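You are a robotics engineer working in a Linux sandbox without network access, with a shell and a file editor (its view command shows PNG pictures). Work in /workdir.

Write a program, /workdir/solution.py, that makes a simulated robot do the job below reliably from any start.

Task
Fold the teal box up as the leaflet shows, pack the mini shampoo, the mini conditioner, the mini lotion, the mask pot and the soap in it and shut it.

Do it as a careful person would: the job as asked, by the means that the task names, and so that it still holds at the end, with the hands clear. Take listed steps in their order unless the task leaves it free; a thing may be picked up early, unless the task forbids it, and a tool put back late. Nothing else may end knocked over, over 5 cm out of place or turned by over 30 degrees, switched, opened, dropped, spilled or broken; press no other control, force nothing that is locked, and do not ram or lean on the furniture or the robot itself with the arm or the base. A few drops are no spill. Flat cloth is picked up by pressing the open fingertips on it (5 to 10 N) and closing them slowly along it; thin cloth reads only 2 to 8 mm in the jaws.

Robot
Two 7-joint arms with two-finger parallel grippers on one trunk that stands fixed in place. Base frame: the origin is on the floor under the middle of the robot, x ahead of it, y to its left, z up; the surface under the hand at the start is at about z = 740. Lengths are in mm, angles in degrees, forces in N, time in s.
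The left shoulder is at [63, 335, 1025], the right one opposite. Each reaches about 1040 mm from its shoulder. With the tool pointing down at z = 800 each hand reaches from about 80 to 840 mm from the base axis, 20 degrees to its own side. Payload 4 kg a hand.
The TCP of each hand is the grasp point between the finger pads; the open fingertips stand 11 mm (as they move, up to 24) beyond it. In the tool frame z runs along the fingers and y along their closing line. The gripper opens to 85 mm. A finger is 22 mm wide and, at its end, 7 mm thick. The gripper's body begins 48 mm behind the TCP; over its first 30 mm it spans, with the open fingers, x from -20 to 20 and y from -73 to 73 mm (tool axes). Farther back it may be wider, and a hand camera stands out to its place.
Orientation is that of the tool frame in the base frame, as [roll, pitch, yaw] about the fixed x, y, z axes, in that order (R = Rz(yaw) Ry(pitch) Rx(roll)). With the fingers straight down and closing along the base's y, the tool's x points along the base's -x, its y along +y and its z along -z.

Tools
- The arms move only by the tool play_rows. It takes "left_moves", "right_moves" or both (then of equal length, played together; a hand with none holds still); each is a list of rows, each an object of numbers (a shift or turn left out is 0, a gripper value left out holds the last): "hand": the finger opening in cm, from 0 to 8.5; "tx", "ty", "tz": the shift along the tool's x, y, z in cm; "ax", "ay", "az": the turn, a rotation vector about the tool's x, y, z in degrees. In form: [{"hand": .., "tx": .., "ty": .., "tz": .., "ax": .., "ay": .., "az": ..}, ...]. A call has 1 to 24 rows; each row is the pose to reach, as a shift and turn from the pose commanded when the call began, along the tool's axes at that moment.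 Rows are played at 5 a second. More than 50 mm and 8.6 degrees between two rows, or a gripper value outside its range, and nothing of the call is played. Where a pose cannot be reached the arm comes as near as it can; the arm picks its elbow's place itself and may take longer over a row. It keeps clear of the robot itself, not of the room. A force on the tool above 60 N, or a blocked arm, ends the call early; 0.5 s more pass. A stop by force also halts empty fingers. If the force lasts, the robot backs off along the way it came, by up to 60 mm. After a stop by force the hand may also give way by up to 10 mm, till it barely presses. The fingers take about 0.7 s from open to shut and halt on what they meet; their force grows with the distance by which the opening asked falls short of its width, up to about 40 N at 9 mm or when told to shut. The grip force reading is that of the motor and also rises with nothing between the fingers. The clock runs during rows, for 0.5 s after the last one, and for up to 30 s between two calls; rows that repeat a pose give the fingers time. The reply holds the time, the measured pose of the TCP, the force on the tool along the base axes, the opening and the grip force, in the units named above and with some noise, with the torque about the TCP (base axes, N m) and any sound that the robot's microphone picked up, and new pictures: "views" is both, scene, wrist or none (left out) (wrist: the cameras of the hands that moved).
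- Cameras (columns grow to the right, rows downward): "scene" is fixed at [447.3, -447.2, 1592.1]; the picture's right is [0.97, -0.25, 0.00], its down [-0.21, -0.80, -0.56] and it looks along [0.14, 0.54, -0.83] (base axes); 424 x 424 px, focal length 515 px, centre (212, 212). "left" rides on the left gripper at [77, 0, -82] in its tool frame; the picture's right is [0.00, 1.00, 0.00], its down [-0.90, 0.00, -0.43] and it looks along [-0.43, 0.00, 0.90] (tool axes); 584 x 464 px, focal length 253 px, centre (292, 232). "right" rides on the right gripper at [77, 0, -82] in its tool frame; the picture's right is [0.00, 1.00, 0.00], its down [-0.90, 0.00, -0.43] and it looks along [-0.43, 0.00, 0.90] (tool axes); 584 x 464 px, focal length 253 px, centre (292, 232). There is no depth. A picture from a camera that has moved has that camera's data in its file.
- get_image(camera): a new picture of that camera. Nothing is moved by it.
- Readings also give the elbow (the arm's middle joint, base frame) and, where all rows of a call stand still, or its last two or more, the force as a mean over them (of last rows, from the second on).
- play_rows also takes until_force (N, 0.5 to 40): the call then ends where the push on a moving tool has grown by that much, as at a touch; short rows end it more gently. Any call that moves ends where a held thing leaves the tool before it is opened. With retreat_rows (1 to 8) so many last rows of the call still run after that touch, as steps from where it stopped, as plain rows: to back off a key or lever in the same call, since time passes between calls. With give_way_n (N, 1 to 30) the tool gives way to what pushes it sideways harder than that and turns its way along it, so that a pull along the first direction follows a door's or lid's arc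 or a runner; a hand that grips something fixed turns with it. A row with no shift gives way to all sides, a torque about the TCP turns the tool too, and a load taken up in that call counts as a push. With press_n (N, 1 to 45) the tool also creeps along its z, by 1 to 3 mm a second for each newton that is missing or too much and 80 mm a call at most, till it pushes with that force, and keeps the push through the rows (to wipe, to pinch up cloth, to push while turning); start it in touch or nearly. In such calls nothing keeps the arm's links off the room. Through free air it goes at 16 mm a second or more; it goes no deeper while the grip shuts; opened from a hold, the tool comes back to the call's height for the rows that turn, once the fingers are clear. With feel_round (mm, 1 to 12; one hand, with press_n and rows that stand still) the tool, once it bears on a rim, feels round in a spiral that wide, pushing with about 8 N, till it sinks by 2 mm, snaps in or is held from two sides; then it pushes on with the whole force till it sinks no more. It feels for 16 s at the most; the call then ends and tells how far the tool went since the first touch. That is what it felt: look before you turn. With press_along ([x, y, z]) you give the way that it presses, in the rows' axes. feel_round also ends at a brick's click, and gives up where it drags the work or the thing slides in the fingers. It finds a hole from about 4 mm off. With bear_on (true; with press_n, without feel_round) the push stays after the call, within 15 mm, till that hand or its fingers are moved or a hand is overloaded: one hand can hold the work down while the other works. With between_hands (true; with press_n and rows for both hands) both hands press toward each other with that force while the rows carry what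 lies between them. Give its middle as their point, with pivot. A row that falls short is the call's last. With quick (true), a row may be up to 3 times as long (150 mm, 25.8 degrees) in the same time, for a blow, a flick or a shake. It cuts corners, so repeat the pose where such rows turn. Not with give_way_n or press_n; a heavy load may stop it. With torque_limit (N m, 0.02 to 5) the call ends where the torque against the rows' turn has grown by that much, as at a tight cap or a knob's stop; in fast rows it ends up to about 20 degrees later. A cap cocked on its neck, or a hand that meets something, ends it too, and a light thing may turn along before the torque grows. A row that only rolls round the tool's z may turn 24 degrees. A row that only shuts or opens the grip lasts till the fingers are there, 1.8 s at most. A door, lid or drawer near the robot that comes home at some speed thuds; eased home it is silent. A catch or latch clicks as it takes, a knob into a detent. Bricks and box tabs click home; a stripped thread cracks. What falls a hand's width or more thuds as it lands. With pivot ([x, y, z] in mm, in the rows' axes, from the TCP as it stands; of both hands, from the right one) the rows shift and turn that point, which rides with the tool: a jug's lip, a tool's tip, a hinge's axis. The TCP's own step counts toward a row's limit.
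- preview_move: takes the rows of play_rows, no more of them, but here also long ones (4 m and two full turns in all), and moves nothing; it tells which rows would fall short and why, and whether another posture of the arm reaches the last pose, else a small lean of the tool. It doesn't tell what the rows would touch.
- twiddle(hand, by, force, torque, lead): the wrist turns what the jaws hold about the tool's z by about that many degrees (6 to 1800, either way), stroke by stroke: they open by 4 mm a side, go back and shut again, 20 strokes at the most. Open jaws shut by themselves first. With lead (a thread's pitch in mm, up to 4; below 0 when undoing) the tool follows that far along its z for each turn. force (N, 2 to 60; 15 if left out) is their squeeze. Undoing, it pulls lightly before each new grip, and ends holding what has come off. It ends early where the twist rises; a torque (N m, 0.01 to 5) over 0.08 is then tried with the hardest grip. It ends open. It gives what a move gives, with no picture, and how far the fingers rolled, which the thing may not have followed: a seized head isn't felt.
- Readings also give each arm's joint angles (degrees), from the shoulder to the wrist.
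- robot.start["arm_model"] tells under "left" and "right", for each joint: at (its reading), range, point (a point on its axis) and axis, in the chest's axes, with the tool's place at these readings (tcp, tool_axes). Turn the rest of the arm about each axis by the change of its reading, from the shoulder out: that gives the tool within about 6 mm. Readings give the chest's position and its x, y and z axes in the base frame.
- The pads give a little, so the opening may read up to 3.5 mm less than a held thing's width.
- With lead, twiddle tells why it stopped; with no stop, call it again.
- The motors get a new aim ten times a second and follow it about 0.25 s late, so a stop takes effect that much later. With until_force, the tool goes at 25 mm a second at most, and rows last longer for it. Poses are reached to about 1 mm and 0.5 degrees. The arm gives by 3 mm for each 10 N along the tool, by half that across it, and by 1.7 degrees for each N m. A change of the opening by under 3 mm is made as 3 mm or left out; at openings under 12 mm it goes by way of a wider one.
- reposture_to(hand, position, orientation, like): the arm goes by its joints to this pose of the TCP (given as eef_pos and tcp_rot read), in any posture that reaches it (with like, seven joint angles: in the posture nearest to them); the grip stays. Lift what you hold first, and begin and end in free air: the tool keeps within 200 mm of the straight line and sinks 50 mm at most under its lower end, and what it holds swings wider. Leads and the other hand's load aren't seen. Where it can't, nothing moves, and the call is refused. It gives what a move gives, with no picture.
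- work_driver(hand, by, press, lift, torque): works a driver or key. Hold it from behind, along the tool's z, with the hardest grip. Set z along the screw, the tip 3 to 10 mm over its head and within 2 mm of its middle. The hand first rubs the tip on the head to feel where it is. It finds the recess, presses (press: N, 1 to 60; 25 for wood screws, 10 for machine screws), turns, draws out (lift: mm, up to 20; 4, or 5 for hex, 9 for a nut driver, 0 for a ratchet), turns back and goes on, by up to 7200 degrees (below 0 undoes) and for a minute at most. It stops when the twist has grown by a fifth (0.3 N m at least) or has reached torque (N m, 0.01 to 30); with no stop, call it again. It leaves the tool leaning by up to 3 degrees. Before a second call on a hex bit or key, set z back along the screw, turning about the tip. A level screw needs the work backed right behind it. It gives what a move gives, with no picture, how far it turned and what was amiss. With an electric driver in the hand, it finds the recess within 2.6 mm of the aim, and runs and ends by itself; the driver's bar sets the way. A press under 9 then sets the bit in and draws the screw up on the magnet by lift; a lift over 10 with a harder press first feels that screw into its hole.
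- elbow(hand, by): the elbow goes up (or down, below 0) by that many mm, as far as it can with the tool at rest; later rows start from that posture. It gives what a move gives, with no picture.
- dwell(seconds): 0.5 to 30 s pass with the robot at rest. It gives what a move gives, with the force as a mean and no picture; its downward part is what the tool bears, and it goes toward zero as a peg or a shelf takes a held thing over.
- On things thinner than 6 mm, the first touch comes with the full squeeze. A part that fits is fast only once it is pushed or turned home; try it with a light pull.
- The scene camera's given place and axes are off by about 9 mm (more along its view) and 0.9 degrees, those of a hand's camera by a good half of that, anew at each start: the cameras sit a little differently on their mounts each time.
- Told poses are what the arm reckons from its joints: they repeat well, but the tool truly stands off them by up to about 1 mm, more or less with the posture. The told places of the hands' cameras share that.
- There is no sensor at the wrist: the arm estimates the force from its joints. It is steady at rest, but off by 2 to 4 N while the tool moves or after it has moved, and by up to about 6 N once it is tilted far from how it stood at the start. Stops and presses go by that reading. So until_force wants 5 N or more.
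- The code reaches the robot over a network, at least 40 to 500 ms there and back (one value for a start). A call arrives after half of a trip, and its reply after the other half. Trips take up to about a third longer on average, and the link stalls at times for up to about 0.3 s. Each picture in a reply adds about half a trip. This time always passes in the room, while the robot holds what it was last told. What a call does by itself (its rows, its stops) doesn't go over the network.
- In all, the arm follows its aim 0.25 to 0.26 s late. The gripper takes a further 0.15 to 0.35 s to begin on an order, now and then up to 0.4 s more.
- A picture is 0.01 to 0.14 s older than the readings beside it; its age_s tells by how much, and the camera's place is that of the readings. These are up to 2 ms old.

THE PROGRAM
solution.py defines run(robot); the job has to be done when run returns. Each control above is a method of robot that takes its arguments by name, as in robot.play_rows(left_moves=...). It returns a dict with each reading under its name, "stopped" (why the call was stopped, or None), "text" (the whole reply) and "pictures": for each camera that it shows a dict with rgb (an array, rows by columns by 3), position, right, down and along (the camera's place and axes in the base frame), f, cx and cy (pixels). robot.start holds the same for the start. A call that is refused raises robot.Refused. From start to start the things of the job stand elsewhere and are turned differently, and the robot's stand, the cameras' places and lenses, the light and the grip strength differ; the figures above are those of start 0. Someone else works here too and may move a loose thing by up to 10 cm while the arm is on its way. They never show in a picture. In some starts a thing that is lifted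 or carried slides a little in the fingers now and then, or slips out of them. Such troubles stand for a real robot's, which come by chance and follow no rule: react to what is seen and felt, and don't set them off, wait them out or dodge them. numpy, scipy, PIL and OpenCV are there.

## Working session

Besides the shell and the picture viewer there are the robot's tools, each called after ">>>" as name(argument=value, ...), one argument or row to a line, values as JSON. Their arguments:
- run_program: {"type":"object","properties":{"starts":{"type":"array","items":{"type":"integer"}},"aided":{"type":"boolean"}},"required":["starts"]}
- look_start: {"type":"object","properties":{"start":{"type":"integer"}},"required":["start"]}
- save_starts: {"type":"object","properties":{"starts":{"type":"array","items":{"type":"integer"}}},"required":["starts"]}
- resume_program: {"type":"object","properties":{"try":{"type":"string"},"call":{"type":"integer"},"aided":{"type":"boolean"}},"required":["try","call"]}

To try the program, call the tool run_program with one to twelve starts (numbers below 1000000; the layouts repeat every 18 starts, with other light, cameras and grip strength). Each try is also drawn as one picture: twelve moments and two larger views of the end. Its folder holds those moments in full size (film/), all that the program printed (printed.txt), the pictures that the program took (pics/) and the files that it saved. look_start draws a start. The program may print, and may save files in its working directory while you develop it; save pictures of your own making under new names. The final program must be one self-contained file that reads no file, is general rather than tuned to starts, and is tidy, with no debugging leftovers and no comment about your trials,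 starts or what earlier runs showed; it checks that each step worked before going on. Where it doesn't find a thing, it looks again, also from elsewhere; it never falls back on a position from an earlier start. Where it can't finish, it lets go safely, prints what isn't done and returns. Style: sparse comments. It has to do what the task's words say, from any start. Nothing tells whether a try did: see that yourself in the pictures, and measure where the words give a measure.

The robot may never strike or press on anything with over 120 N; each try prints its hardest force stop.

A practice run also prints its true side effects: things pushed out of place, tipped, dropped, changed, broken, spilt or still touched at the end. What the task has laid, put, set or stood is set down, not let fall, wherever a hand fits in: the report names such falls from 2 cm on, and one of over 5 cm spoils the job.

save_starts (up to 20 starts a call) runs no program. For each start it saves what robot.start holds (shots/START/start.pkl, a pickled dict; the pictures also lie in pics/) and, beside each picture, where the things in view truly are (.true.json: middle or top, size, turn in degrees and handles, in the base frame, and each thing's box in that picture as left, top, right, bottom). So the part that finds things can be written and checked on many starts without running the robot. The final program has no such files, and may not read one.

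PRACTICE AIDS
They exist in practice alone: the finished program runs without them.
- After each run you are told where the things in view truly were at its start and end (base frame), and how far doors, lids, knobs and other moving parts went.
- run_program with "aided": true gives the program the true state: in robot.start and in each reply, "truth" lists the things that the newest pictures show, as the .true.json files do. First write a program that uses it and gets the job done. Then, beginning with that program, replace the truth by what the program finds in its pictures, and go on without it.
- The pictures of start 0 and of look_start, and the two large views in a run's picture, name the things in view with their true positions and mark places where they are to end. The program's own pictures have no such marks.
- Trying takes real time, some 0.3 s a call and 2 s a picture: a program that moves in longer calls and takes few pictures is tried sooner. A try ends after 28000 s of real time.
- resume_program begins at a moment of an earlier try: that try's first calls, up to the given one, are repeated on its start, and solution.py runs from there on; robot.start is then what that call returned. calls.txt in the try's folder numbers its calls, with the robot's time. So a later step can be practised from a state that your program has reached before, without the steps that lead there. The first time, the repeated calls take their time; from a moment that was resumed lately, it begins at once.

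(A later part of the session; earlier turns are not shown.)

```bash
cd /workdir/dev; cat items.py job.py main.py
```

```text
def bar(x0, x1, half0, half1=None):
    return np.array([(x0, -half0), (x1, -(half1 or half0)), (x1, half1 or half0), (x0, half0)], float)


def circle(radius):
    turn = np.radians(np.arange(0, 360, 15))
    return radius * np.c_[np.cos(turn), np.sin(turn)]


def reach(xy):
    """How far a place on the table is from the nearer shoulder."""
    return np.hypot(xy[..., 0] - SHOULDER[0], np.abs(xy[..., 1]) - SHOULDER[1])


SHOULDER = np.array([63.0, 335.0])
BOTTLE = dict(length=82, width=34, grip=-9, period=360, full=0.7,
              paint=[bar(-41, -32, 16), bar(6, 14, 17), bar(14, 24, 17, 9)], label=[bar(-31, 5, 14)], cap=[bar(25, 41, 9)])
POT = dict(length=43, width=43, grip=0, period=1, full=0.45, paint=[circle(22)], label=[circle(17)], cap=[])
SOAP = dict(length=60, width=40, grip=0, period=180, full=0.8, paint=[bar(-30, 30, 20)], label=[], cap=[])


class Item:
    """A thing to pack. Its x runs along its length (toward a bottle's cap); `hue` is taken against the table's colour."""

    def __init__(self, name, kind, hue, leeway):
        self.name, self.hue, self.leeway = name, hue, leeway
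        self.__dict__.update(kind)
        self.xy, self.yaw, self.packed = None, 0.0, False

    def outline(self, margin=0.0, xy=None, yaw=None):
        corners = bar(-self.length / 2 - margin, self.length / 2 + margin, self.width / 2 + margin)
        return corners @ rot(UP, self.yaw if yaw is None else yaw)[:2, :2].T + (self.xy if xy is None else xy)

    def rim(self, yaw=None):
        """Points just outside the thing, from its middle."""
        corners = self.outline(3, (0, 0), yaw)
        return np.linspace(corners, np.roll(corners, 1, 0), 7).reshape(-1, 2)

    def fingers(self, yaw):
        """Points of the outer faces of fingers that stand open round the thing, from the middle between them."""
        return np.array([(x, y * (self.width / 2 + 15)) for x in (-11, 0, 11) for y in (1, -1)]) @ rot(UP, yaw)[:2, :2].T

    def distance(self, xy):
        if self.period == 1:
            return np.linalg.norm(xy - self.xy, axis=-1) - self.width / 2
        beyond = np.abs((xy - self.xy) @ rot(UP, self.yaw)[:2, :2]) - [self.length / 2, self.width / 2]
        return np.linalg.norm(np.maximum(beyond, 0), axis=-1) + np.minimum(beyond.max(-1), 0)

    def colours(self, view, box):
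        """How much each pixel looks like this thing's paint, like a dark cap, and unlike table, label or box."""
        off = wrap(np.degrees(np.angle(view.tint)) - self.hue) / self.leeway
        paint = np.clip(np.abs(view.tint) / 0.14 - 1, 0, 1) * np.exp(-off ** 4)
        cap = np.clip(-view.light / 0.3 - 2, 0, 1) * np.clip(view.tint.real / 0.1, 0, 1)
        card = (view.teal > 0.9) & (cv2.dilate(view.render(box), disc(15)) > 0)
        return np.dstack([paint, cap, np.clip(np.abs(view.tint) / 0.14 - 1.3, 0, 1) * ~card - 0.7])

    def template(self, cell, yaw):
        patch = Plan((-60, -60), (60.1, 60.1), cell)
        turn = rot(UP, yaw)[:2, :2]
        paint, label, cap = (patch.shape([shape @ turn.T for shape in part]) for part in (self.paint, self.label, self.cap))
        whole, paint = paint | label | cap, paint & ~label
        plain = cv2.dilate(whole, disc(int(10 / cell) * 2 + 1)) - whole + label * bool(self.cap)
        share = 0.3 * bool(self.cap)
        weights = [(1 - share) * paint / paint.sum(), share * cap / max(cap.sum(), 1), -0.9 * plain / plain.sum()]
        return np.dstack(weights).astype(np.float32)

    def match(self, views, maps, plan, z, yaws):
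        mean = cv2.GaussianBlur(plan.mean(views, maps, z + 15), (0, 0), 1.5 / plan.cell)
        best = (-1.0, None, 0.0)
        for yaw in yaws:
            score = (cv2.matchTemplate(mean, self.template(plan.cell, yaw), cv2.TM_CCORR) - 0.9 * 0.7) / self.full
            score[reach(plan.xy[:score.shape[0], :score.shape[1]] + 60) > 830] = -1.0
            if score.max() > best[0]:
                best = (score.max(), plan.xy[np.unravel_index(score.argmax(), score.shape)] + 60, float(yaw))
        return best

    def find(self, views, box, z, low, high):
        """Looks for the thing, lying at level z, between two corners; tells how well it was seen, from 0 to 1."""
        maps = [self.colours(view, box) for view in views]
        coarse = Plan(np.array(low) - 60, np.array(high) + 60, 3.0)
        _, xy, yaw = self.match(views, maps, coarse, z, np.arange(0, self.period, 15))
        yaws = yaw + np.arange(-12, 13, 2) * (self.period > 1)
        score, xy, yaw = self.match(views, maps, Plan(xy - 69, xy + 70, 1.0), z, yaws)
        if score > 0.3:
            self.xy, self.yaw = xy, yaw
        return score


def wanted_items():
    return [Item("mini shampoo", BOTTLE, 212, 20), Item("mini conditioner", BOTTLE, 302, 16),
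            Item("mini lotion", BOTTLE, 38, 18), Item("mask pot", POT, 70, 24), Item("soap", SOAP, 272, 15)]


class Table:
    """Where the table top is bare (the blank and the things to pack aside), and where something else stands on it."""

    def __init__(self, views, box, items):
        self.plan = plan = Plan((0, -900), (1200, 900), 4.0)
        ours = cv2.dilate(plan.shape(footprint(box) + [item.outline(16) for item in items if item.xy is not None]), disc(5))
        plain = [(np.abs(view.tint) < 0.1) & (view.light - np.percentile(view.light[:270], 80) > -0.45) for view in views]
        smooth = [cv2.GaussianBlur(view.light, (0, 0), 0.8) for view in views]
        rough = [cv2.morphologyEx(light, cv2.MORPH_GRADIENT, disc(5)) > 0.085 for light in smooth]
        top = (plan.mean(views, plain, box["z"]) > 0.55) & (plan.mean(views, rough, box["z"]) < 0.4)
        top = cv2.morphologyEx(top.astype(np.uint8) | ours, cv2.MORPH_OPEN, disc(11))
        parts = cv2.connectedComponents(top)[1]
        top = parts == parts[tuple(plan.cells(box.at(0, 0))[::-1])]
        others, sizes = cv2.connectedComponentsWithStats((~top).astype(np.uint8))[1:3]
        top |= sizes[others, cv2.CC_STAT_AREA] < 250
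        across = (top & (ours == 0))[:, np.abs(plan.xy[0, :, 1]) < 500].mean(1)
        self.edge = plan.xy[np.argmax(across > 0.25), 0, 0] - 9
        before = plan.xy[..., 0] < self.edge + 12
        self.bare, self.taken = top & ~before, ~top & ~before
        self.free = self.distances(self.taken) - self.distances(~self.taken)

    def distances(self, mask):
        return cv2.distanceTransform((mask == 0).astype(np.uint8), cv2.DIST_L2, 5) * self.plan.cell

    def room(self, xy):
        """How far these places are from whatever else stands on the table; below zero, how deep inside it."""
        cells = np.clip(self.plan.cells(xy), 0, np.array(self.free.shape[::-1]) - 1)
        return self.free[cells[..., 1], cells[..., 0]]


WORK_AREAS = [((-205, -140), (205, 280)), ((-125, -195), (125, 325)), ((-45, -250), (45, 450))]
INNER_SPOTS = [[(0, -25), (55, -20)], [(0, 200), (60, 225)]]
OUTER_SPOTS = [[(0, -158), (85, -158), (142, -103), (60, -102), (142, 0)], [(0, 292), (75, 290), (132, 215), (142, 103)]]
SLIDE_LAG = 6.0
# Places in the box, toward the robot and toward the lid; nothing has to be carried over a thing already packed.
PLACES = [(48, 35), (-48, 35), (58, -22), (-12, -21), (-71, -21)]


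def rectangle(low, high):
    return [(low[0], low[1]), (high[0], low[1]), (high[0], high[1]), (low[0], high[1])]


def between(start, end, share):
    """The box part of the way from one place to another, turning about the blank's middle."""
    middle = start.at(0, 65) + (end.at(0, 65) - start.at(0, 65)) * share
    box = start.but({"yaw": start["yaw"] + wrap(end["yaw"] - start["yaw"]) * share})
    x, y, _ = middle - box.way(0, 65)
    return box.but({"x": x, "y": y})


def swept(start, end, shares):
    return [outline for share in shares for outline in footprint(between(start, end, share))]


class Handler(Folder):
    """Finds things, and moves the loose ones about the table."""

    def mirror_pose(self, hand, height, camera, y=290):
        """A pose that mirrors the other hand's; `camera` is the camera's side, as (ahead, outward)."""
        return np.array([470, hand.side * y, self.level(height)]), upright([camera[0], camera[1] * hand.side, 0])

    def together(self, *place):
        self.rig.play({hand: hand.rows([self.mirror_pose(hand, *place)] * 2) for hand in self.rig.hands})

    def take_posture(self, height, camera, like):
        waiting = [self.rig.right, self.rig.left]
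        for hand in waiting * 2:
            if hand in waiting:
                with suppress(self.rig.robot.Refused):
                    hand.reposture(*self.mirror_pose(hand, height, camera), like)
                    waiting.remove(hand)
        if waiting:
            raise Trouble("the arms cannot get into their working posture")

    def survey(self):
        """Looks all round from two heights; finds the blank, the things to pack, the table's edge and what else is there."""
        rig, box = self.rig, self.box
        for hand in rig.hands:
            hand.opening = 0.0
        raised = {hand: np.r_[min(hand.tip()[0], 470), hand.tip()[1], self.level(335)] for hand in rig.hands}
        rig.play({hand: hand.rows([(tip, None)]) for hand, tip in raised.items()}, dict.fromkeys(rig.hands, 0.0))
        self.take_posture(325, (-0.9, -0.45), SURVEY_POSTURE)
        pictures = {hand: [rig.picture(hand)] for hand in rig.hands}
        y = next(self.lookouts)
        for height, *camera in ((325, 0.3, -1), (325, 1, 0.3), (325, 0, 1), (190, 0, 1), (190, 1, 0), (190, 0.3, -1)):
            self.together(height, camera, y)
            for hand in rig.hands:
                pictures[hand].append(rig.picture(hand))
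        self.take_posture(220, (0, -1), WORK_POSTURE)
        self.together(220, (1, 0), 330)
        for hand in rig.hands:
            hand.camera = Camera(pictures[hand])
        views = [View(picture, hand.camera) for hand in rig.hands for picture in pictures[hand]]
        search_box(box, views, np.arange(0, 360, 3))
        found, expected = fit(box, views, dict(x=20, y=20, yaw=5), (16, 10, 6, 3, 2, 2), [hand.camera for hand in rig.hands])
        if found < max(100, 0.6 * expected):
            raise Lost("the flat box is not to be seen")
        for item in self.items:
            item.find(views, box, box["z"], (150, -700), (900, 700))
        self.table = Table(views, box, self.items)
        self.fore, self.aft = rig.hands if self.front[1] > 0 else rig.hands[::-1]

    def rest(self, *hands):
        for hand in hands or self.rig.hands:
            hand.travel([440, hand.side * 340, self.level(220)], upright(AHEAD), self.level(self.headroom), gap=0)

    def seek(self, item):
        """Looks for a thing over the whole table, from several sides."""
        self.rest()
        views = []
        for camera in ((1, 0), (0.3, -1), (-0.6, -1), (0.3, -1), (1, 0), (0.3, 1)):
            self.together(325, camera)
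            views += self.rig.views()
            if item.find(views, self.box, self.box["z"], (150, -700), (900, 700)) > 0.7:
                break
        self.rest()
        if item.xy is None:
            raise Lost(f"the {item.name} is not to be seen")

    def hand_for(self, item):
        return self.rig.left if item.xy[1] > self.box["y"] else self.rig.right

    def from_box(self, xy):
        return (xy - self.box.at(0, 0)[:2]) @ rot(UP, self.box["yaw"])[:2, :2]

    def within(self, xy, low, high):
        return ((self.from_box(xy) > low) & (self.from_box(xy) < high)).all(-1)

    def clearance(self, item, points):
        """How far the points stay from the other things and, on this thing's side, from the walls of the folded box."""
        rooms = [other.distance(points).min() for other in self.items if other is not item and other.xy is not None]
        if self.headroom == OVER_LID:
            beyond = (np.abs(self.from_box(points) - [0, 2]) - [116, 72]).max(1)
            rooms.append(-2 - beyond.max() if self.inside(item) else beyond.min() - 14)
        return min(rooms, default=np.inf)

    def awkwardness(self, hand, spot, yaw):
        """What speaks against an upright hand at this place and turn: the lid, the leaflet and its own wrist."""
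        body = spot + np.array([(70, 0), (0, 75), (0, -75)]) @ rot(UP, yaw)[:2, :2].T
        at_lid = self.within(body, (-125, 100), (125, 245)).sum() * (self.headroom == OVER_LID)
        return 80 * at_lid + 5 * max(0, 15 - self.table.room(body).min()) + abs(wrap(yaw + 25 * hand.side)) / 5

    def best_grip(self, hand, item):
        """The best place on the table and turn of the hand for taking a thing."""
        def cost(offset, yaw):
            cramped = max(0, 8 - self.clearance(item, spots[offset] + item.fingers(yaw)))
            return 20 * cramped + abs(offset) + self.awkwardness(hand, spots[offset], yaw)

        spots = {offset: item.xy + (item.grip + offset) * rot(UP, item.yaw)[:2, 0] for offset in (0, 10, -10)}
        choices = product(spots, (item.yaw, item.yaw + 180)) if item.period > 1 else product([0], range(0, 360, 15))
        offset, yaw = min(choices, key=lambda choice: cost(*choice))
        return spots[offset], yaw

    def grip(self, hand, item):
        """The place and the tool's axes for taking a thing; far out, the hand leans back."""
        spot, yaw = self.best_grip(hand, item)
        R = upright(rot(UP, yaw)[:, 0])
        if reach(spot) > 700:
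            outward = np.r_[spot - SHOULDER * [1, hand.side], 0]
            R = rot(np.cross(outward, UP), (reach(spot) - 685) / 5) @ R
        return spot, R

    def approach(self, item):
        """Brings a hand over a thing and looks at it closely, until it is seen where it is expected."""
        for attempt in range(8):
            if item.xy is None:
                self.seek(item)
            hand = self.hand_for(item)
            self.rest(*(other for other in self.rig.hands if other is not hand))
            spot, R = self.grip(hand, item)
            height = max(HOVER + 25 * (attempt // 3), self.headroom * self.within(spot, (-200, -90), (200, 310)))
            hand.travel(np.r_[spot, self.level(height)], R, self.level(self.headroom), gap=70)
            xy, yaw = item.xy, item.yaw
            score = item.find(self.rig.views(hand), self.box, self.box["z"], xy - 130, xy + 130)
            turned = abs(wrap((item.yaw - yaw) * 360 / item.period)) * item.period / 360
            if score > 0.7 - 0.04 * attempt and np.linalg.norm(item.xy - xy) < 20 and turned < 40:
                return hand
            if score < 0.4:
                item.xy = None
        raise Lost(f"the {item.name} is not to be seen from close by")

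    def draw_clear(self, hand, item, points):
        """Draws a thing under the shut fingertips to where these points round it have more room."""
        def merit(way):
            room, goal = self.clearance(item, points + way), item.xy + way
            return min(room, 10, self.table.room(goal) - 30, goal[0] - self.table.edge - 50) + min(room, 50) / 10

        way = max(circle(35), key=merit)
< truncated lines 284-366 >
... def after_slip(self, hand, item):
        item.xy = hand.tip()[:2]
        hand.go(np.r_[hand.aimed_tip()[:2], self.level(HOVER + 30)], step=20)
        hand.wait(3, gap=70)
        item.find(self.rig.views(hand), self.box, self.box["z"], item.xy - 130, item.xy + 130)

    def work_place(self):
        """Where to fold the blank: across the robot, well within reach, its near flaps wholly on the table or wholly off it."""
        box, table = self.box, self.table
        yaw, middle = (180.0, 65.0) if self.fore is self.rig.left else (0.0, -65.0)
        options = []
        for x in table.edge + np.r_[129, 205:340:5]:
            for y in middle + np.arange(-40, 41, 10):
                goal = box.but({"x": x, "y": y, "yaw": yaw})
                far_edge = [(x + 192 - 12 * (along > 135), goal.at(0, along)[1]) for along in range(-130, 266, 15)]
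                far_side = table.room(np.array(far_edge)).min()
                near_side = reach(np.array([(x - 174, goal.at(0, along)[1]) for along in (-85, 218)])).min()
                on_way = table.room(np.concatenate(swept(box, goal, (0.2, 0.4, 0.6, 0.8)))).min()
                cost = abs(x - 450) * (1 + 2 * (x > 510)) + abs(y - middle) + 25 * (x < table.edge + 150)
                cost += 15 * max(0, 252 - near_side) + 1.5 * max(0, 45 - far_side)
                cost += 10 * max(0, 8 - far_side) + 10 * max(0, 8 - on_way)
                options.append((cost, goal))
        return min(options, key=itemgetter(0))[1]

    def clear_way(self, goal):
        """Moves the things that lie where the blank will slide or the hands will work."""
        plan = self.table.plan
        for _ in range(12):
            needed = plan.shape(swept(self.box, goal, np.linspace(0, 1, 13))) | self.work_area(goal)
            in_way = [item for item in self.items if item.xy is not None and (plan.shape([item.outline(8)]) & needed).any()]
            if not in_way:
                return
            hand, offset = self.pick(in_way[0])
            try:
                self.put_aside(hand, in_way[0], offset, needed)
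            except Slipped:
                self.after_slip(hand, in_way[0])
        raise Trouble("there is no room to fold the box")

    def finger_spots(self, goal):
        """Two places on the blank, far apart, that stay on the table and within reach while it slides."""
        stages = [between(self.box, goal, share) for share in (0, 0.5, 1)]

        def cost(hand, spot):
            xy = np.array([stage.at(*spot)[:2] for stage in stages])
            return 20 * np.maximum(0, [self.table.edge + 30 - xy[:, 0].min(), reach(xy).max() - 670, 260 - reach(xy).min(),
                                       -40 - (xy[:, 1] * hand.side).min(), 50 - self.table.room(xy).min()]).sum()

        flat = not any(self.box[name] for name in CREASES)
        front, back = ([(s * x, y) for x, y in inner + outer * flat for s in (1, -1)]
                       for inner, outer in zip(INNER_SPOTS, OUTER_SPOTS))
        pairs = [(cost(self.fore, a) + cost(self.aft, b) - np.hypot(*np.subtract(a, b)), a, b) for a in front for b in back]
        return dict(zip((self.fore, self.aft), min(pairs)[1:]))

    def slide(self, goal):
        """Slides the blank under two fingertips."""
        box, start = self.box, Carton(self.box)
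        spots = self.finger_spots(goal)
        for hand, spot in spots.items():
            hand.travel(box.at(*spot, HOVER), upright(self.far), self.level(HOVER), gap=0)
        self.look()
        if np.linalg.norm(box.at(0, 65) - start.at(0, 65)) > 15:
            return
        start = Carton(box)

        def pose(hand, share, height):
            there = between(start, goal, share)
            lag = SLIDE_LAG * min(1, 10 * share) * unit(goal.at(*spots[hand]) - start.at(*spots[hand]))
            return there.at(*spots[hand], height) + lag, rot(UP, there["yaw"] - start["yaw"]) @ turns[hand]

        turns = {hand: hand.aim[1] for hand in spots}
        length = max(np.linalg.norm(goal.at(*spot) - start.at(*spot)) for spot in spots.values())
        self.rig.play({hand: hand.rows([pose(hand, 0, 15)], 30) for hand in spots})
        way = [(0, height) for height in (8, 2, -2, -6, -6)] + [(share, -6) for share in sweep(0, 1, 7 / (length + 7))[1:]]
        way += [(1, height) for height in (-6, -6, 0, 15, 50, 85, 120, 150, 150)]
        self.rig.play({hand: [hand.rows([pose(hand, *point)], 999, 999)[0] for point in way] for hand in spots})
        box.update(between(start, goal, 0.9))
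        self.search(self.rig.views(), {})

    def make_room(self):
        for item in self.items:
            if item.xy is None:
                self.seek(item)
        for attempt in range(8):
            goal = self.work_place()
            self.clear_way(goal)
            off = np.abs([self.box["x"] - goal["x"], self.box["y"] - goal["y"], wrap(self.box["yaw"] - goal["yaw"])])
            if (off < np.array([6, 22, 2.5]) * (1 + 0.5 * (attempt > 3))).all():
                return
            self.slide(goal)
        raise Trouble("the blank does not slide to where it can be folded")

    def find_box(self):
        """Lifts both hands clear and looks for the box from several sides."""
        self.retire()
        views = []
        for camera in ((1, 0), (0.3, 1), (1, 0), (0.3, -1)):
            self.together(325, camera)
            views += self.rig.views()
        self.rest()
        before = self.box.at(0, 0)
        bent = [name for name in self.loose_creases() if abs(self.box[name]) > 8]
        self.search(views[2:], {name: (self.box[name] - 40, self.box[name] + 40) for name in bent})
        if np.linalg.norm(self.box.at(0, 0) - before) < 10:
            self.least_match = max(self.least_match - 0.06, 0.3)

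    def retire(self):
        """Sets down what is held, lets go, and takes both hands clear."""
        self.let_go()
        for hand in self.rig.hands:
            hand.sync()
            if hand.holding:
                self.lower(hand, 8)
                self.set_down(hand, 5)
            elif hand.opening == 0 and hand.read("finger_gap") > 2:
                hand.wait(3, gap=30)
        self.rest()


class Job(Handler):
    """Packs the folded box and shuts it."""

    def place_for(self, item, wanted):
        """The free place in the box that is nearest to the one wanted, with room for the fingers."""
        limit = 106 - item.length / 2
        spots = np.array([(x, y) for x in np.arange(-limit, limit + 1, 2) for y in np.arange(-22, 36, 3)])
        shape = np.vstack([item.rim(0), (0, 0), item.fingers(0)])
        points = (spots[:, None] + shape) @ rot(UP, self.box["yaw"])[:2, :2].T + self.box.at(0, 0)[:2]
        cost = np.linalg.norm(spots - wanted, axis=1)
        for other in self.items:
            if other is not item and self.inside(other):
                cost += 30 * np.maximum(-other.distance(points).min(1), 0)
        return spots[cost.argmin()]

    def way_in(self, hand, wanted):
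        """Stops on the way to the box: low over the table, round the raised lid, then over a wall."""
        x, y, _ = self.box.local(hand.aimed_tip())
        lane = -self.near * 178
        if y > 110:
            behind = [(x, 330)] * int(x * lane < 0 and y < 330) + [(lane, 330)] * int(x * lane < 0 or y > 250)
            low, high = [(x, y), *behind, (lane, 190)], [(lane, 110), (0.9 * lane, wanted[1])]
        elif y < -190:
            low, high = [(x, y), (x * 0.5, -190)], [(wanted[0], -135)]
        else:
            low, high = [], [(x, y)] * 2
        # The leaflet leans back, so where the lane is tight the camera clears it higher up.
        camera = np.array([self.box.at(*stop) for stop in low + high]) + self.far * 90
        height = np.clip(-2 * self.table.room(np.linspace(camera[:-1], camera[1:], 12)).min() - 60, CARRY, 90)
        return [self.box.at(*stop, height) for stop in low] + [self.box.at(*stop, max(height, OVER_WALL)) for stop in high]

    def stow(self, hand, item, offset, wanted):
        box, goal = self.box, upright(self.far)
        spin = goal @ hand.aim[1].T
        offset = spin @ offset
        first, second, *others = self.way_in(hand, wanted)
        hand.go(first, step=12)
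        hand.move(hand.crossing(second, goal, 0) + [(stop, None) for stop in others], step=25)
        hand.go(box.at(*wanted, OVER_WALL - 5) - offset, step=25)
        item.xy, item.yaw = hand.tip()[:2] + offset[:2], item.yaw + np.degrees(np.arctan2(spin[1, 0], spin[0, 0]))
        for inward in (0, 4, 8):
            self.keep_track()
            spot = box.at(*self.place_for(item, wanted - inward * np.sign(wanted)), OVER_WALL - 5)
            hand.settle(spot - offset, upright(self.far))
            if self.lower(hand, 3 - offset[2]) or inward == 8:
                break
            hand.go(spot - offset, step=15)
        self.set_down(hand, 3 - offset[2])
        item.xy, item.packed = spot[:2], True
        self.look_inside(0)

    def pack_one(self, item, wanted):
        try:
            hand, offset = self.pick(item)
        except Stuck:
            if not self.inside(item):
                raise
            print(f"The {item.name} slipped into the box and stays where it fell.")
            item.packed = True
            return
        try:
            if hand.aim[1][2, 2] > -0.999:
                self.put_aside(hand, item, offset, self.work_area(self.box))
            else:
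                self.stow(hand, item, offset, wanted)
        except Slipped:
            self.after_slip(hand, item)

    def pack(self):
        self.look_inside(0)
        for _ in tries(3, lambda: all(item.packed for item in self.items), "the things do not stay in the box"):
            for item, (x, y) in zip(self.items, PLACES):
                for _ in tries(7, lambda: item.packed, f"the {item.name} does not get into the box"):
                    self.pack_one(item, (self.near * x, y))
            self.look_inside(0, self.near * 50)

    def corner(self, rise, flap, down):
        """Where two fingertips 42 mm apart touch the flap and the lid, which stands `rise` degrees open, and their slant."""
        placed = self.box.but({"back wall": 90.0, "lid": 90.0 - rise, "lid flap": flap}).placings()
        (flap_turn, flap_shift), (lid_turn, lid_shift) = placed["lid flap"], placed["lid"]
        low = flap_turn @ [0, 270.6 + down, -1.5] + flap_shift
        _, along, depth = lid_turn.T @ (low - lid_shift)
        high = lid_turn @ [0, along - np.sqrt(42 ** 2 - (depth + 1.5) ** 2), -1.5] + lid_shift
        return low, high, np.degrees(np.arctan2((high - low)[2], (high - low) @ self.back))

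    def cap(self, *stage):
        low, high, slant = self.corner(*stage)
        return (low + high) / 2, leaning(self.front, slant, self.far)

    def swing_lid(self):
        """One hand braces the front wall while the other pushes the lid up and over."""
        fore, box = self.fore, self.box
        R = leaning(self.front, 50, self.far)
        fore.travel(against(box.at(0, -79, 34), self.front, R) + 10 * self.front, R, self.level(130), gap=0)
        fore.shift(10 * self.back, step=5)
        self.push_lid(LID_OVER)
        fore.shift(self.front * 40, step=10)

    def tuck(self):
        """One hand takes the lid's front corner, bends the flap in behind the front wall and presses the lid home."""
        fore, aft, box = self.fore, self.aft, self.box
        rest = box["lid flap"]
        tip, R = self.cap(28, rest - 15, 18)
        fore.go(box.at(0, -130, 125), R, gap=42)
        fore.go(tip + 8 * UP)
        fore.move([self.cap(24, rest - 10, 18)], step=5)
        R = leaning(self.back, 35, self.back)
        stop = against(box.at(0, 78, 44), self.back, R)
        aft.shift(8 * UP + 8 * self.back, step=5)
        aft.move([(box.at(0, 110, 75), R), (stop + 25 * self.back, None)])
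        aft.go(stop, step=6)
        for stage in TUCK:
            fore.move([self.cap(*stage)], step=5, turn=4)
        _, high, slant = self.corner(*TUCK[-1])
        for tilt, gap in ((slant / 2, 52), (0, 70)):
            across = self.back * np.cos(np.radians(tilt)) + UP * np.sin(np.radians(tilt))
            fore.move([(high - across * gap / 2, leaning(self.front, tilt, self.far)), (None, None)], gap=gap)
        fore.go(box.at(0, box.local(high)[1] - 3, 52.5) - self.back * 35, step=3)
        self.rig.dwell(3)
        aft.shift(self.back * 30, step=6)
        fore.sync()
        fore.shift(12 * UP, step=3)
        fore.shift(60 * UP + self.front * 60)

    def press_lid(self):
        self.fore.travel(self.box.at(0, -48, 90), upright(self.far), self.level(130), gap=0)
        self.fore.touch(-37.5 * UP, 14)
        self.rig.dwell(2)
        self.fore.shift(12 * UP, step=3)

    def lid_rise(self):
        return 180 - self.box["back wall"] - self.box["lid"]

    def look_at_lid(self):
        self.box.update({"back wall": 88.0, "lid": 91.0, "lid flap": 88.0})
        self.rest()
        self.look({"lid": (-5, 95), "back wall": (34, 90)})
        if self.lid_rise() > 15:
            self.box["lid flap"] = 62.0

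    def shut(self):
        self.rest()
        self.look()
        if self.lid_rise() > 100:
            self.press_wall(self.fore, 0)
            self.let_go()
        for _ in tries(4, lambda: self.lid_rise() < 5, "the lid does not stay shut"):
            if self.lid_rise() > 15:
                self.inspect(self.fore, (0, -110, 150))
                self.swing_lid()
                self.tuck()
                self.look_at_lid()
            if self.lid_rise() <= 15:
                self.press_lid()
                self.look_at_lid()

    def attempt(self, step):
        """Does a step; where the box is not as expected, finds it anew and starts the step again."""
        for _ in range(3):
            try:
                return step()
            except Lost:
                if self.table is not None:
                    self.find_box()
                    if step != self.make_room and self.headroom == HOVER:
                        self.make_room()
        step()


def run(robot):
    job = Job(robot)
    steps = [(job.survey, "find the things"), (job.make_room, "make room"), (job.sides, "raise the sides"),
             (job.back_ears, "turn in the back ears"), (job.front_ears, "turn in the front ears"),
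             (job.inner_wall, "crease the inner wall"), (job.front_wall, "raise the front wall"),
             (job.roll, "lock the front wall"), (job.lid_flaps, "fold the lid's flaps"),
             (job.back_wall, "raise the back wall"), (job.pack, "pack the things"), (job.shut, "shut the lid")]
    for index, (step, _) in enumerate(steps):
        try:
            job.attempt(step)
        except (Trouble, robot.Refused) as trouble:
            print(f"Stopped: {trouble}. Not done: {', '.join(what for _, what in steps[index:])}.")
            with suppress(Trouble, robot.Refused):
                job.retire()
            return
    print("The box is folded, packed and shut.")
```

```bash
cd /workdir/dev; cp old/solution_066.py ../solution.py; sed -n 155,250p job.py
```

```text
        """Draws a thing under the shut fingertips to where these points round it have more room."""
        def merit(way):
            room, goal = self.clearance(item, points + way), item.xy + way
            return min(room, 10, self.table.room(goal) - 30, goal[0] - self.table.edge - 50) + min(room, 50) / 10

        way = max(circle(35), key=merit)
        heading = np.degrees(np.arctan2(way[1], way[0]))
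        yaw = min(heading, heading + 180, key=lambda yaw: self.awkwardness(hand, item.xy + way, yaw))
        hand.travel(np.r_[item.xy + way / 7, self.level(HOVER)], upright(rot(UP, yaw)[:, 0]), self.level(HOVER), gap=0)
        if hand.touch(UP * (12 - HOVER)):
            hand.shift(np.r_[way, 0], step=4, press_n=6)
            item.xy = item.xy + way
        hand.go(np.r_[hand.aimed_tip()[:2], self.level(HOVER + 30)], step=20)
        if self.inside(item):
            self.keep_track()
            self.look_inside(0)

    def pick(self, item):
        """Takes a thing up; gives the hand, and the way from its fingertips to the middle of the thing's foot."""
        for attempt in range(7):
            hand = self.approach(item)
            spot, yaw = self.best_grip(hand, item)
            points = np.vstack([spot + item.fingers(yaw), item.xy + item.rim()])
            if self.clearance(item, points) < -2 * attempt and reach(spot) < 700:
                self.draw_clear(hand, item, points)
                continue
            spot, R = self.grip(hand, item)
            inside = self.inside(item)
            low = 7 + 3 * inside + abs(R[2, 1]) * item.width / 2
            hand.travel(np.r_[spot, self.level(HOVER)], R, self.level(HOVER), gap=item.width + (12 if inside else 20))
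            hand.go(np.r_[spot, self.level(62 if inside else 34)], step=20)
            if not hand.touch(np.r_[spot, self.level(low)] - hand.aimed_tip(), 8):
                hand.wait(4, gap=12)
                if hand.read("finger_gap") > 16:
                    hand.holding = True
                    return hand, np.r_[item.xy, self.level(3 * inside)] - hand.aimed_tip()
            hand.wait(2, gap=item.width + 16)
            hand.go(np.r_[spot, self.level(HOVER)], step=20)
        raise Stuck(f"the {item.name} cannot be gripped")

    def inside(self, item):
        return self.headroom == OVER_LID and item.xy is not None and self.within(item.xy, (-112, -68), (112, 74))

    def look_inside(self, *places):
        """Checks that the things taken as packed are seen lying in the box, and notes where."""
        packed, views, middle = [item for item in self.items if item.packed], [], self.box.at(0, 0)[:2]
        hand = min(self.rig.hands, key=lambda hand: np.linalg.norm(hand.tip()[:2] - middle))
        for x in places * bool(packed):
            hand.travel(self.box.at(x, -5, 135), upright(self.far), self.level(135), gap=70)
            views += self.rig.views(hand)
        for item in packed:
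            item.packed = item.find(views, self.box, self.level(3), middle - 120, middle + 120) > 0.4 and self.inside(item)

    def lower(self, hand, height):
        """Lowers the held thing to just over where it should land; tells whether the way was free."""
        for _ in range(3):
            before = hand.read("force")[2]
            if not hand.touch(UP * (self.level(height + 6) - hand.aimed_tip()[2]), 10):
                return True
            if hand.read("force")[2] > before + 5:
                break
        return False

    def set_down(self, hand, height):
        """Lowers the held thing until it bears on something, and lets go."""
        hand.touch(UP * (self.level(height - 3) - hand.aimed_tip()[2]), 5)
        hand.holding = False
        hand.wait(3, gap=float(hand.read("finger_gap")) + 9)
        hand.go(np.r_[hand.aimed_tip()[:2], self.level(HOVER)], step=15)

    def put_aside(self, hand, item, offset, keep_off):
        """Takes the held thing to the nearest free place within easy reach that is not in `keep_off`."""
        table, xy = self.table, self.table.plan.xy
        free = (table.distances(~table.bare) > 70) & (table.distances(keep_off) > item.length / 2 + 28)
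        free &= (reach(xy) < 640) & (reach(xy) > 300) & ((xy[..., 1] - self.box["y"]) * hand.side > 0)
        for other in self.items:
            if other is not item and other.xy is not None:
                free &= other.distance(xy) > 75
        goal = xy[free][np.linalg.norm(xy[free] - item.xy, axis=1).argmin()] if free.any() else item.xy
        hand.shift(UP * (CARRY - 7), step=12)
        over = np.r_[goal - offset[:2], hand.aimed_tip()[2]]
        hand.move([(over, None), (np.r_[goal, self.level(12)] - offset, None)], step=25)
        self.set_down(hand, -offset[2])
        item.xy = goal

    def work_area(self, box):
        return self.table.plan.shape([[box.at(*corner) for corner in rectangle(*area)] for area in WORK_AREAS])

    def after_slip(self, hand, item):
        item.xy = hand.tip()[:2]
        hand.go(np.r_[hand.aimed_tip()[:2], self.level(HOVER + 30)], step=20)
        hand.wait(3, gap=70)
        item.find(self.rig.views(hand), self.box, self.box["z"], item.xy - 130, item.xy + 130)

    def work_place(self):
        """Where to fold the blank: across the robot, well within reach, its near flaps wholly on the table or wholly off it."""
```

```bash
cd /workdir/dev; cat rig.py see.py
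```

```text
class Trouble(Exception):
    pass


class Lost(Trouble):
    pass


class Slipped(Trouble):
    pass


class Stuck(Trouble):
    pass


class OutOfReach(Trouble):
    pass


class Hand:
    """One arm: its readings, and the pose it was last told to take."""

    def __init__(self, rig, name):
        start = rig.robot.start
        self.rig, self.name = rig, name
        self.side = 1.0 if name == "left" else -1.0
        self.chain = Chain(start["arm_model"][name], np.array(start["chest position"]), start["chest axes"])
        self.aim = self.pose()
        self.opening = min(self.read("finger_gap"), 85.0)
        self.camera = None
        self.unloaded, self.strain = np.zeros(3), np.zeros(3)
        self.holding = False

    def read(self, what):
        return np.array(self.rig.last[f"{self.name}_{what}"], float)

    def pose(self):
        return self.read("eef_pos"), Rotation.from_euler("xyz", self.read("tcp_rot"), degrees=True).as_matrix()

    def tip(self):
        p, R = self.pose()
        return p + R[:, 2] * tip_length(self.opening)

    def aimed_tip(self):
        return self.aim[0] + self.aim[1][:, 2] * tip_length(self.opening)

    def along(self, way):
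        return (self.aim[1].T @ way).tolist()

    def sync(self, slack=1.2):
        p, R = self.pose()
        if np.linalg.norm(p - self.aim[0]) > slack or np.linalg.norm(rotvec(R.T @ self.aim[1])) > 0.7:
            self.aim = (p, R)

    def rows(self, way, step=40.0, turn=8.0):
        """Cuts a way of (fingertip, orientation) points into rows of TCP poses."""
        tip, R = self.aimed_tip(), self.aim[1]
        length, out = tip_length(self.opening), []
        for goal, G in way:
            goal, G = tip if goal is None else np.asarray(goal, float), R if G is None else G
            w = rotvec(G @ R.T)
            n = int(np.ceil(max(np.linalg.norm(goal - tip) / step, np.linalg.norm(w) / turn, 1.0) - 1e-6))
            for k in np.arange(1, n + 1) / n:
                Rk = from_rotvec(w * k) @ R
                out.append((tip + (goal - tip) * k - Rk[:, 2] * length, Rk))
            tip, R = goal, G
        return out

    def rows_to(self, p, R):
        return self.rows([(p + R[:, 2] * tip_length(self.opening), R)], 15.0, 5.0)

    def move(self, way, step=40.0, turn=8.0, gap=None, **options):
        self.opening = self.opening if gap is None else gap
        return self.rig.play({self: self.rows(way, step, turn)}, {self: gap}, **options)

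    def go(self, tip=None, R=None, **options):
        return self.move([(tip, R)], **options)

    def shift(self, by, **options):
        return self.go(self.aimed_tip() + by, **options)

    def wait(self, rows=3, **options):
        return self.move([(None, None)] * rows, **options)

    def settle(self, tip, R=None):
        """Moves in free air until the measured fingertip is at `tip`."""
        R = self.aim[1] if R is None else R
        for _ in range(3):
            self.sync()
            if np.linalg.norm(self.tip() - tip) < 1.2 and np.linalg.norm(rotvec(self.aim[1].T @ R)) < 1.5:
                return
            self.go(tip, R, step=15.0)
        if np.linalg.norm(self.tip() - tip) > 4.0 or np.linalg.norm(rotvec(self.pose()[1].T @ R)) > 3.0:
            raise OutOfReach(f"the {self.name} hand cannot reach {np.round(tip)}")

    def trace(self, rows):
        """The joints' least margin to a limit along the rows (negative: out of reach)."""
        q, least = self.read("joint angles"), 180.0
        for p, R in rows:
            q, error = self.chain.solve(p, R, q)
            least = min(least, self.chain.margin(q).min() if error < 2.0 else -error)
        return least

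    def crossing(self, tip, R, height):
        """A way over `height` to a pose, turning the wrist whichever way leaves its joints more room."""
        start, R0 = self.aimed_tip(), self.aim[1]
        a, b = start.copy(), np.array(tip, float)
        a[2], b[2] = max(a[2], height), max(b[2], height)
        (tilt0, yaw0), (tilt1, yaw1) = tilt_and_yaw(R0), tilt_and_yaw(R)
        short = wrap(yaw1 - yaw0)
        options = []
        for spin in (short, short - np.copysign(360.0, short)):
            n = int(abs(spin) // 32) + 1
            way = [(a, R0)] * int(a[2] > start[2] + 1)
            way += [(a + (b - a) * k, from_rotvec(tilt0 + (tilt1 - tilt0) * k) @ upright(rot(UP, yaw0 + spin * k)[:, 0]))
                    for k in np.arange(1, n + 1) / n]
            way += [(tip, R)] * int(b[2] > tip[2] + 1)
            options.append((min(self.trace(self.rows(way, 80.0, 20.0)), 20.0) - abs(spin) / 30, way))
        return max(options, key=itemgetter(0))[1]

    def travel(self, tip, R, height, gap=None):
        """Goes over `height` to a pose; where the joints run out, starts again from the working posture."""
        self.opening = self.opening if gap is None else gap
        for _ in range(2):
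            self.sync()
            self.move(self.crossing(tip, R, height), step=42.0, gap=gap)
            with suppress(OutOfReach):
                return self.settle(np.asarray(tip, float), R)
            self.go(np.r_[self.tip()[:2], TABLE_HEIGHT + 270])
            self.reposture([440, self.side * 340, TABLE_HEIGHT + 270], upright([0, -self.side, 0]), WORK_POSTURE)
        raise OutOfReach(f"the {self.name} hand cannot reach {np.round(tip)}")

    def reposture(self, tip, R, like):
        position = np.asarray(tip, float) - R[:, 2] * tip_length(self.opening)
        orientation = Rotation.from_matrix(R).as_euler("xyz", degrees=True)
        self.rig.last = self.rig.robot.reposture_to(hand=self.name, position=position.tolist(),
                                                    orientation=orientation.tolist(), like=like)
        self.aim = self.pose()

    def touch(self, by, force=5.0):
        """Moves until something is felt; tells whether it was."""
        return self.shift(by, step=10.0, until_force=force)

    def bear(self, force, lean=(0.0, 0.0, 0.0)):
        """Presses straight down and keeps doing so; `lean` is the sideways push wanted."""
        down = self.along(-UP)
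        self.wait(4, press_n=force, press_along=down, bear_on=True)
        for _ in range(3):
            drag = (self.read("force") - self.unloaded + lean) * [1, 1, 0]
            if np.linalg.norm(drag) < 2.5:
                break
            self.move([(self.aimed_tip() + drag / 2.2, None), (None, None)], press_n=force, press_along=down, bear_on=True)
            self.strain += drag / 2.2
        self.strain[2] = -0.62 * force

    def ease_off(self):
        """Ends a press by undoing the arm's strain, so that nothing is dragged along."""
        slack, self.strain = self.aimed_tip() - self.strain, np.zeros(3)
        self.move([(slack, None), (slack + 14 * UP, None)], step=7)
        self.sync()


class Rig:
    def __init__(self, robot):
        self.robot, self.last = robot, robot.start
        self.left, self.right = Hand(self, "left"), Hand(self, "right")
        self.hands = (self.left, self.right)
        self.heard = ""

    def dwell(self, seconds):
        self.last = self.robot.dwell(seconds=seconds)

    def picture(self, hand):
        return self.robot.get_image(camera=hand.name)["pictures"][hand.name]

    def views(self, *hands):
        return [View(self.picture(hand), hand.camera) for hand in hands or self.hands]

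    def send(self, rows, gaps, options):
        """Plays up to 24 rows; gives the reason for a stop, if there was one."""
        call = dict(options)
        for hand, poses in rows.items():
            p0, R0 = hand.aim
            grip = {} if gaps.get(hand) is None else {"hand": round(gaps[hand] / 10.0, 2)}
            steps = [np.r_[R0.T @ (p - p0) / 10.0, rotvec(R0.T @ R)].round(3).tolist() for p, R in poses]
            call[hand.name + "_moves"] = [{**dict(zip(("tx", "ty", "tz", "ax", "ay", "az"), step)), **grip} for step in steps]
        self.last = self.robot.play_rows(**call)
        stopped = self.last["stopped"] or ""
        self.heard += str(self.last.get("heard") or "")
        for hand, poses in rows.items():
            hand.aim = hand.pose() if stopped or "press_n" in options else poses[-1]
        for hand in self.hands:
            if f"({hand.name} hand): the force on the tool passed its limit" in stopped:
                hand.aim, hand.strain = hand.pose(), np.zeros(3)
        if "held thing" in stopped and any(hand.holding for hand in rows):
            self.dwell(0.6)
        for hand in rows:
            if hand.holding and hand.read("finger_gap") < 15:
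                hand.holding = False
                raise Slipped("a thing slipped out of the fingers")
        return stopped

    def play(self, rows, gaps=None, **options):
        """Plays rows of any number; goes on where the card merely left the fingers. Tells whether it was stopped."""
        total = max(len(poses) for poses in rows.values())
        rows = {hand: poses + poses[-1:] * (total - len(poses)) for hand, poses in rows.items()}
        for first in range(0, total, 24):
            stopped = self.send({hand: poses[first:first + 24] for hand, poses in rows.items()}, gaps or {}, options)
            row = re.search(r"row (\d+).*held thing", stopped)
            if row:
                left = {hand: poses[first + int(row[1]) - 1:] for hand, poses in rows.items()}
                return self.play({hand: hand.rows_to(*poses[0]) + poses[1:] for hand, poses in left.items()}, gaps, **options)
            if stopped:
                return True
        return False


TABLE_TINT = np.array([1.07, 1.0, 0.82], np.float32)
FOOT_SHADOW = 2.6


def sample(image, pixels):
    u, v = np.moveaxis(np.asarray(pixels, np.float32), -1, 0)
    return cv2.remap(image, u, v, cv2.INTER_LINEAR, borderMode=cv2.BORDER_CONSTANT, borderValue=(np.nan,) * 4)


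def disc(size):
    return cv2.getStructuringElement(cv2.MORPH_ELLIPSE, (size, size))


def table_colour(pictures):
    """The commonest bright, warm colour in the pictures."""
    rgb = np.concatenate([np.asarray(p["rgb"], np.float32)[:280:4, ::4].reshape(-1, 3) for p in pictures])
    rgb = rgb[rgb[:, 0] > np.percentile(rgb[:, 0], 65)]
    return np.median(rgb, 0)


class Camera:
    """A hand camera: how it really sits on its mount (turn, shift), and the gains that undo its colour cast."""

    def __init__(self, pictures):
        self.mount = np.zeros(6)
        self.gain = TABLE_TINT / table_colour(pictures)


class View:
    """One picture, sorted into teal, not teal and unknown (the robot and other grey things)."""

    def __init__(self, picture, camera):
        self.camera = camera
        self.told = np.array(picture["position"], float), np.array([picture[k] for k in ("right", "down", "along")], float)
        self.f, self.centre = picture["f"], np.array([picture["cx"], picture["cy"]]) - 0.5
        self.rgb = cv2.GaussianBlur(np.asarray(picture["rgb"], np.float32), (0, 0), 0.7) * camera.gain
        r, g, b = cv2.split(self.rgb)
        total = r + g + b + 0.08
        self.teal = np.clip(((g + b) / 2 - r) / total / 0.18 + 0.25, 0, 1)
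        grey = (self.teal < 0.65) & (((r - b) / total < 0.04) | (total < 0.8)) | (total < 0.33)
        unknown = cv2.dilate(cv2.morphologyEx(grey.astype(np.uint8), cv2.MORPH_OPEN, disc(9)), disc(5)) > 0
        self.teal[unknown] = np.nan
        parts = cv2.connectedComponents(unknown[250:].astype(np.uint8))[1]
        self.clear = np.ones(total.shape, bool)
        self.clear[250:] = cv2.dilate(np.isin(parts, parts[-1][parts[-1] > 0]).astype(np.uint8), disc(9)) == 0
        logs = np.log((self.rgb + 0.05) / (TABLE_TINT + 0.05))
        self.light = logs[..., 1]
        self.tint = logs[..., 0] - self.light + 1j * (logs[..., 2] - self.light)

    def pose(self, mount=None):
        mount = self.camera.mount if mount is None else mount
        position, axes = self.told
        return position + mount[3:] @ axes, from_rotvec(mount[:3]).T @ axes

    def ahead(self, points, mount=None):
        eye, axes = self.pose(mount)
        return (points - eye) @ axes.T

    def pixels(self, ahead):
        return ahead[..., :2] / np.maximum(ahead[..., 2:], 1.0) * self.f + self.centre

    def project(self, points, mount=None):
        return self.pixels(self.ahead(points, mount))

    def fill(self, canvas, ahead, value):
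        if ahead[:, 2].min() < 20:
            kept = []
            for a, b in zip(ahead, np.roll(ahead, -1, 0)):
                kept += [a] * int(a[2] >= 20)
                if (a[2] < 20) != (b[2] < 20):
                    kept.append(a + (b - a) * (20 - a[2]) / (b[2] - a[2]))
            if len(kept) < 3:
                return
            ahead = np.array(kept)
        cv2.fillPoly(canvas, [np.int32((self.pixels(ahead) * 2 + 0.5) * 8)], value, cv2.LINE_8, 3)

    def render(self, box):
        """Where this picture would show teal."""
        height, width = self.teal.shape
        canvas = np.zeros((2 * height, 2 * width), np.uint8)
        eye, axes = self.pose()
        R, t = box.stacked()
        for k, panel in enumerate(PANELS.values()):
            face = FACE * np.sign((eye - t[k]) @ R[k][:, 2])
            self.fill(canvas, ((np.c_[panel[3], np.zeros(len(panel[3]))] + face) @ R[k].T + t[k] - eye) @ axes.T, 255)
        for slot in SLOTS:
            corners = np.c_[slot, np.full(4, 1.5)] @ R[0].T + t[0]
            if box["wall top"] < 80 and unit(eye - corners[0])[2] > 0.65 and box.in_sight(corners, eye).all():
                self.fill(canvas, (corners - eye) @ axes.T, 0)
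        panel = PIECE_PANEL[PIECE_CUT]
        strips = np.concatenate([PIECE_ENDS[PIECE_CUT] + FACE, PIECE_ENDS[PIECE_CUT][:, ::-1] - FACE], 1)
        strips = np.einsum("nij,nkj->nki", R[panel], strips) + t[panel, None]
        middles = strips.mean(1)
        facing = np.einsum("nij,nj,ni->n", R[panel], PIECE_NORMAL[PIECE_CUT], eye - middles) > 0
        for strip in (strips[facing & box.in_sight(middles, eye)] - eye) @ axes.T:
            self.fill(canvas, strip, 0)
        return cv2.resize(canvas, (width, height), interpolation=cv2.INTER_AREA).astype(np.float32) / 255

    def mismatch(self, box):
        return np.nansum((cv2.blur(self.render(box), (3, 3)) - self.teal) ** 2)

    def edges(self, box, reach):
        """Model edge points in sight, their normals in the picture, and where along these the picture has them."""
        eye = self.pose()[0]
        R, t = box.stacked()
        height = np.einsum("kj,kj->k", eye - t, R[:, :, 2])[PIECE_PANEL]
        face = np.sign(height)[:, None] * FACE
        flat = PIECE_ENDS.mean(1) + face
        points = box.points(flat, PIECE_PANEL)
        pixels = self.project(points)
        tangent = self.project(box.points(PIECE_ENDS[:, 0] + face, PIECE_PANEL)) - pixels
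        normal = tangent[:, ::-1] * [1, -1] / (np.linalg.norm(tangent, axis=1, keepdims=True) + 1e-9)
        line = lambda half: pixels[:, None] + normal[:, None] * np.arange(-half, half + 1)[:, None]
        model = np.diff(sample(cv2.GaussianBlur(self.render(box), (0, 0), 0.8), line(4)), axis=1)
        seen = np.diff(sample(self.teal, line(reach + 5)), axis=1)
        strength = (model ** 2).sum(1)
        match = np.einsum("nk,nsk->ns", model, np.lib.stride_tricks.sliding_window_view(seen, 8, axis=1))
        expected = (strength > 0.08) & (np.abs(model[:, 2:6]).max(1) > 0.15) & np.isfinite(match[:, reach + 1])
        depth = self.ahead(points)[:, 2]
        expected &= (depth > 40) & (np.abs(height) > 0.08 * depth) & box.in_sight(points, eye)
        match = np.nan_to_num(match / (strength[:, None] + 1e-6))
        best = (match[:, 1:-1] * (1 - 0.3 * np.abs(np.linspace(-1, 1, 2 * reach + 1)))).argmax(1) + 1
        a, b, c = (match[np.arange(len(best)), best + k] for k in (-1, 0, 1))
        offset = best - reach - 1 + np.clip((c - a) / (2 * np.maximum(2 * b - a - c, 1e-6)), -0.5, 0.5)
        offset[b < 0.35] = np.nan
        foot = ~PIECE_CUT & (face[:, 2] < 0) & (points[:, 2] < box["z"] + 5)
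        offset -= foot * np.sign(model.sum(1)) * FOOT_SHADOW * self.f / np.maximum(depth, 40)
        return PIECE_PANEL[expected], flat[expected], normal[expected], offset[expected]


def fit(box, views, spreads, reaches, cameras=(), doubtful=()):
    """Fits the named numbers of the box, and the mounts of `cameras`, to the edges of the panels that are not in doubt.

    Gives the number of edge points found and expected."""
    names, count = list(spreads), len(spreads)
    spread = np.r_[list(spreads.values()), np.tile([0.5, 0.5, 0.5, 4, 4, 7], len(cameras))]
    moved = np.r_[np.zeros(count), np.ravel([camera.mount for camera in cameras])]
    for reach in reaches:
        H, g = np.diag(spread ** -2.0), -moved / spread ** 2
        support = np.zeros(2)
        for view in views:
            panel, flat, normal, offset = view.edges(box, reach)
            support += np.sum(np.abs(offset) < 2.2), len(offset)
            used = np.isfinite(offset) & ~carried_by(doubtful)[panel]
            panel, flat, normal, offset = (a[used] for a in (panel, flat, normal, offset))
            points = box.points(flat, panel)
            pixels = view.project(points)
            J = np.zeros((len(offset), len(spread)))
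            for k, name in enumerate(names):
                nudged = box.but({name: box[name] + 0.01}).points(flat, panel)
                J[:, k] = ((view.project(nudged) - pixels) * normal).sum(1) / 0.01
            if view.camera in cameras:
                for k, nudge in enumerate(np.eye(6) * 0.01, count + 6 * cameras.index(view.camera)):
                    J[:, k] = ((view.project(points, view.camera.mount + nudge) - pixels) * normal).sum(1) / 0.01
            weight = 0.3 / (1 + (offset / (0.4 * reach)) ** 2) ** 1.5
            H += J.T @ (J * weight[:, None])
            g += J.T @ (offset * weight)
        step = np.linalg.solve(H, g)
        moved += step
        for name, change in zip(names, step):
            box[name] += change
        for camera, change in zip(cameras, step[count:].reshape(-1, 6)):
            camera.mount += change
    return support


def scan(box, views, name, low, high, step=4.0):
    """Sets one number of the box to the value that best explains the pictures, staying put on a tie."""
    values = np.arange(low, high + 1e-6, step)
    costs = [sum(view.mismatch(box.but({name: v})) for view in views) + 0.2 * abs(v - box[name]) for v in values]
    box[name] = float(values[int(np.argmin(costs))])


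def descend(box, views):
    """Moves the box by ever smaller steps while that explains the pictures better; gives the mismatch left and the box."""
    def tried(x, y, yaw):
        moved = box.but({"x": box["x"] + x, "y": box["y"] + y, "yaw": box["yaw"] + yaw / 3})
        return sum(view.mismatch(moved) for view in views), moved

    for step in (32, 16, 8, 4, 2):
        for _ in range(8):
            before = box
            mismatch, box = min((tried(*move) for move in product((0, step, -step), repeat=3)), key=itemgetter(0))
            if box == before:
                break
    return mismatch, box


class Plan:
    """A grid over the table, for looking at pictures from above."""

    def __init__(self, low, high, cell):
        self.cell = cell
        self.xy = np.stack(np.meshgrid(*(np.arange(a, b, cell) for a, b in zip(low, high)), indexing="ij"), -1)

    def layer(self, view, image, z):
        image = image.astype(np.float32)
        image[~view.clear] = np.nan
        return sample(image, view.project(np.dstack([self.xy, np.full(self.xy.shape[:2], z)])))

    def mean(self, views, images, z):
        seen = np.array([self.layer(view, image, z) for view, image in zip(views, images)])
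        return (np.nansum(seen, 0) / np.maximum(np.isfinite(seen).sum(0), 1)).astype(np.float32)

    def cells(self, xy):
        return np.int32(np.round((np.asarray(xy)[..., :2] - self.xy[0, 0]) / self.cell))[..., ::-1]

    def shape(self, polygons):
        mask = np.zeros(self.xy.shape[:2], np.uint8)
        for polygon in polygons:
            cv2.fillPoly(mask, [self.cells(polygon)], 1)
        return mask


def footprint(box):
    return [np.array(PANELS[name][3]) @ R.T[:2] + t for name, (R, t) in box.placings().items()]


def search_box(box, views, yaws):
    """Slides and turns the box's footprint over the teal that the pictures agree on."""
    plan, patch = Plan((-200, -1000), (1300, 1000), 5.0), Plan((-370, -370), (371, 371), 5.0)
    teal = plan.mean(views, [view.teal - 0.5 for view in views], box["z"] + 3)
    best = -np.inf
    for yaw in yaws:
        shape = patch.shape(footprint(box.but({"x": 0, "y": 0, "yaw": yaw})))
        score = cv2.matchTemplate(teal, (2.0 * shape - cv2.dilate(shape, disc(13))).astype(np.float32), cv2.TM_CCORR)
        if score.max() > best:
            best = score.max()
            x, y = plan.xy[np.unravel_index(score.argmax(), score.shape)] + 370
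            box.update(x=x, y=y, yaw=float(yaw))
```

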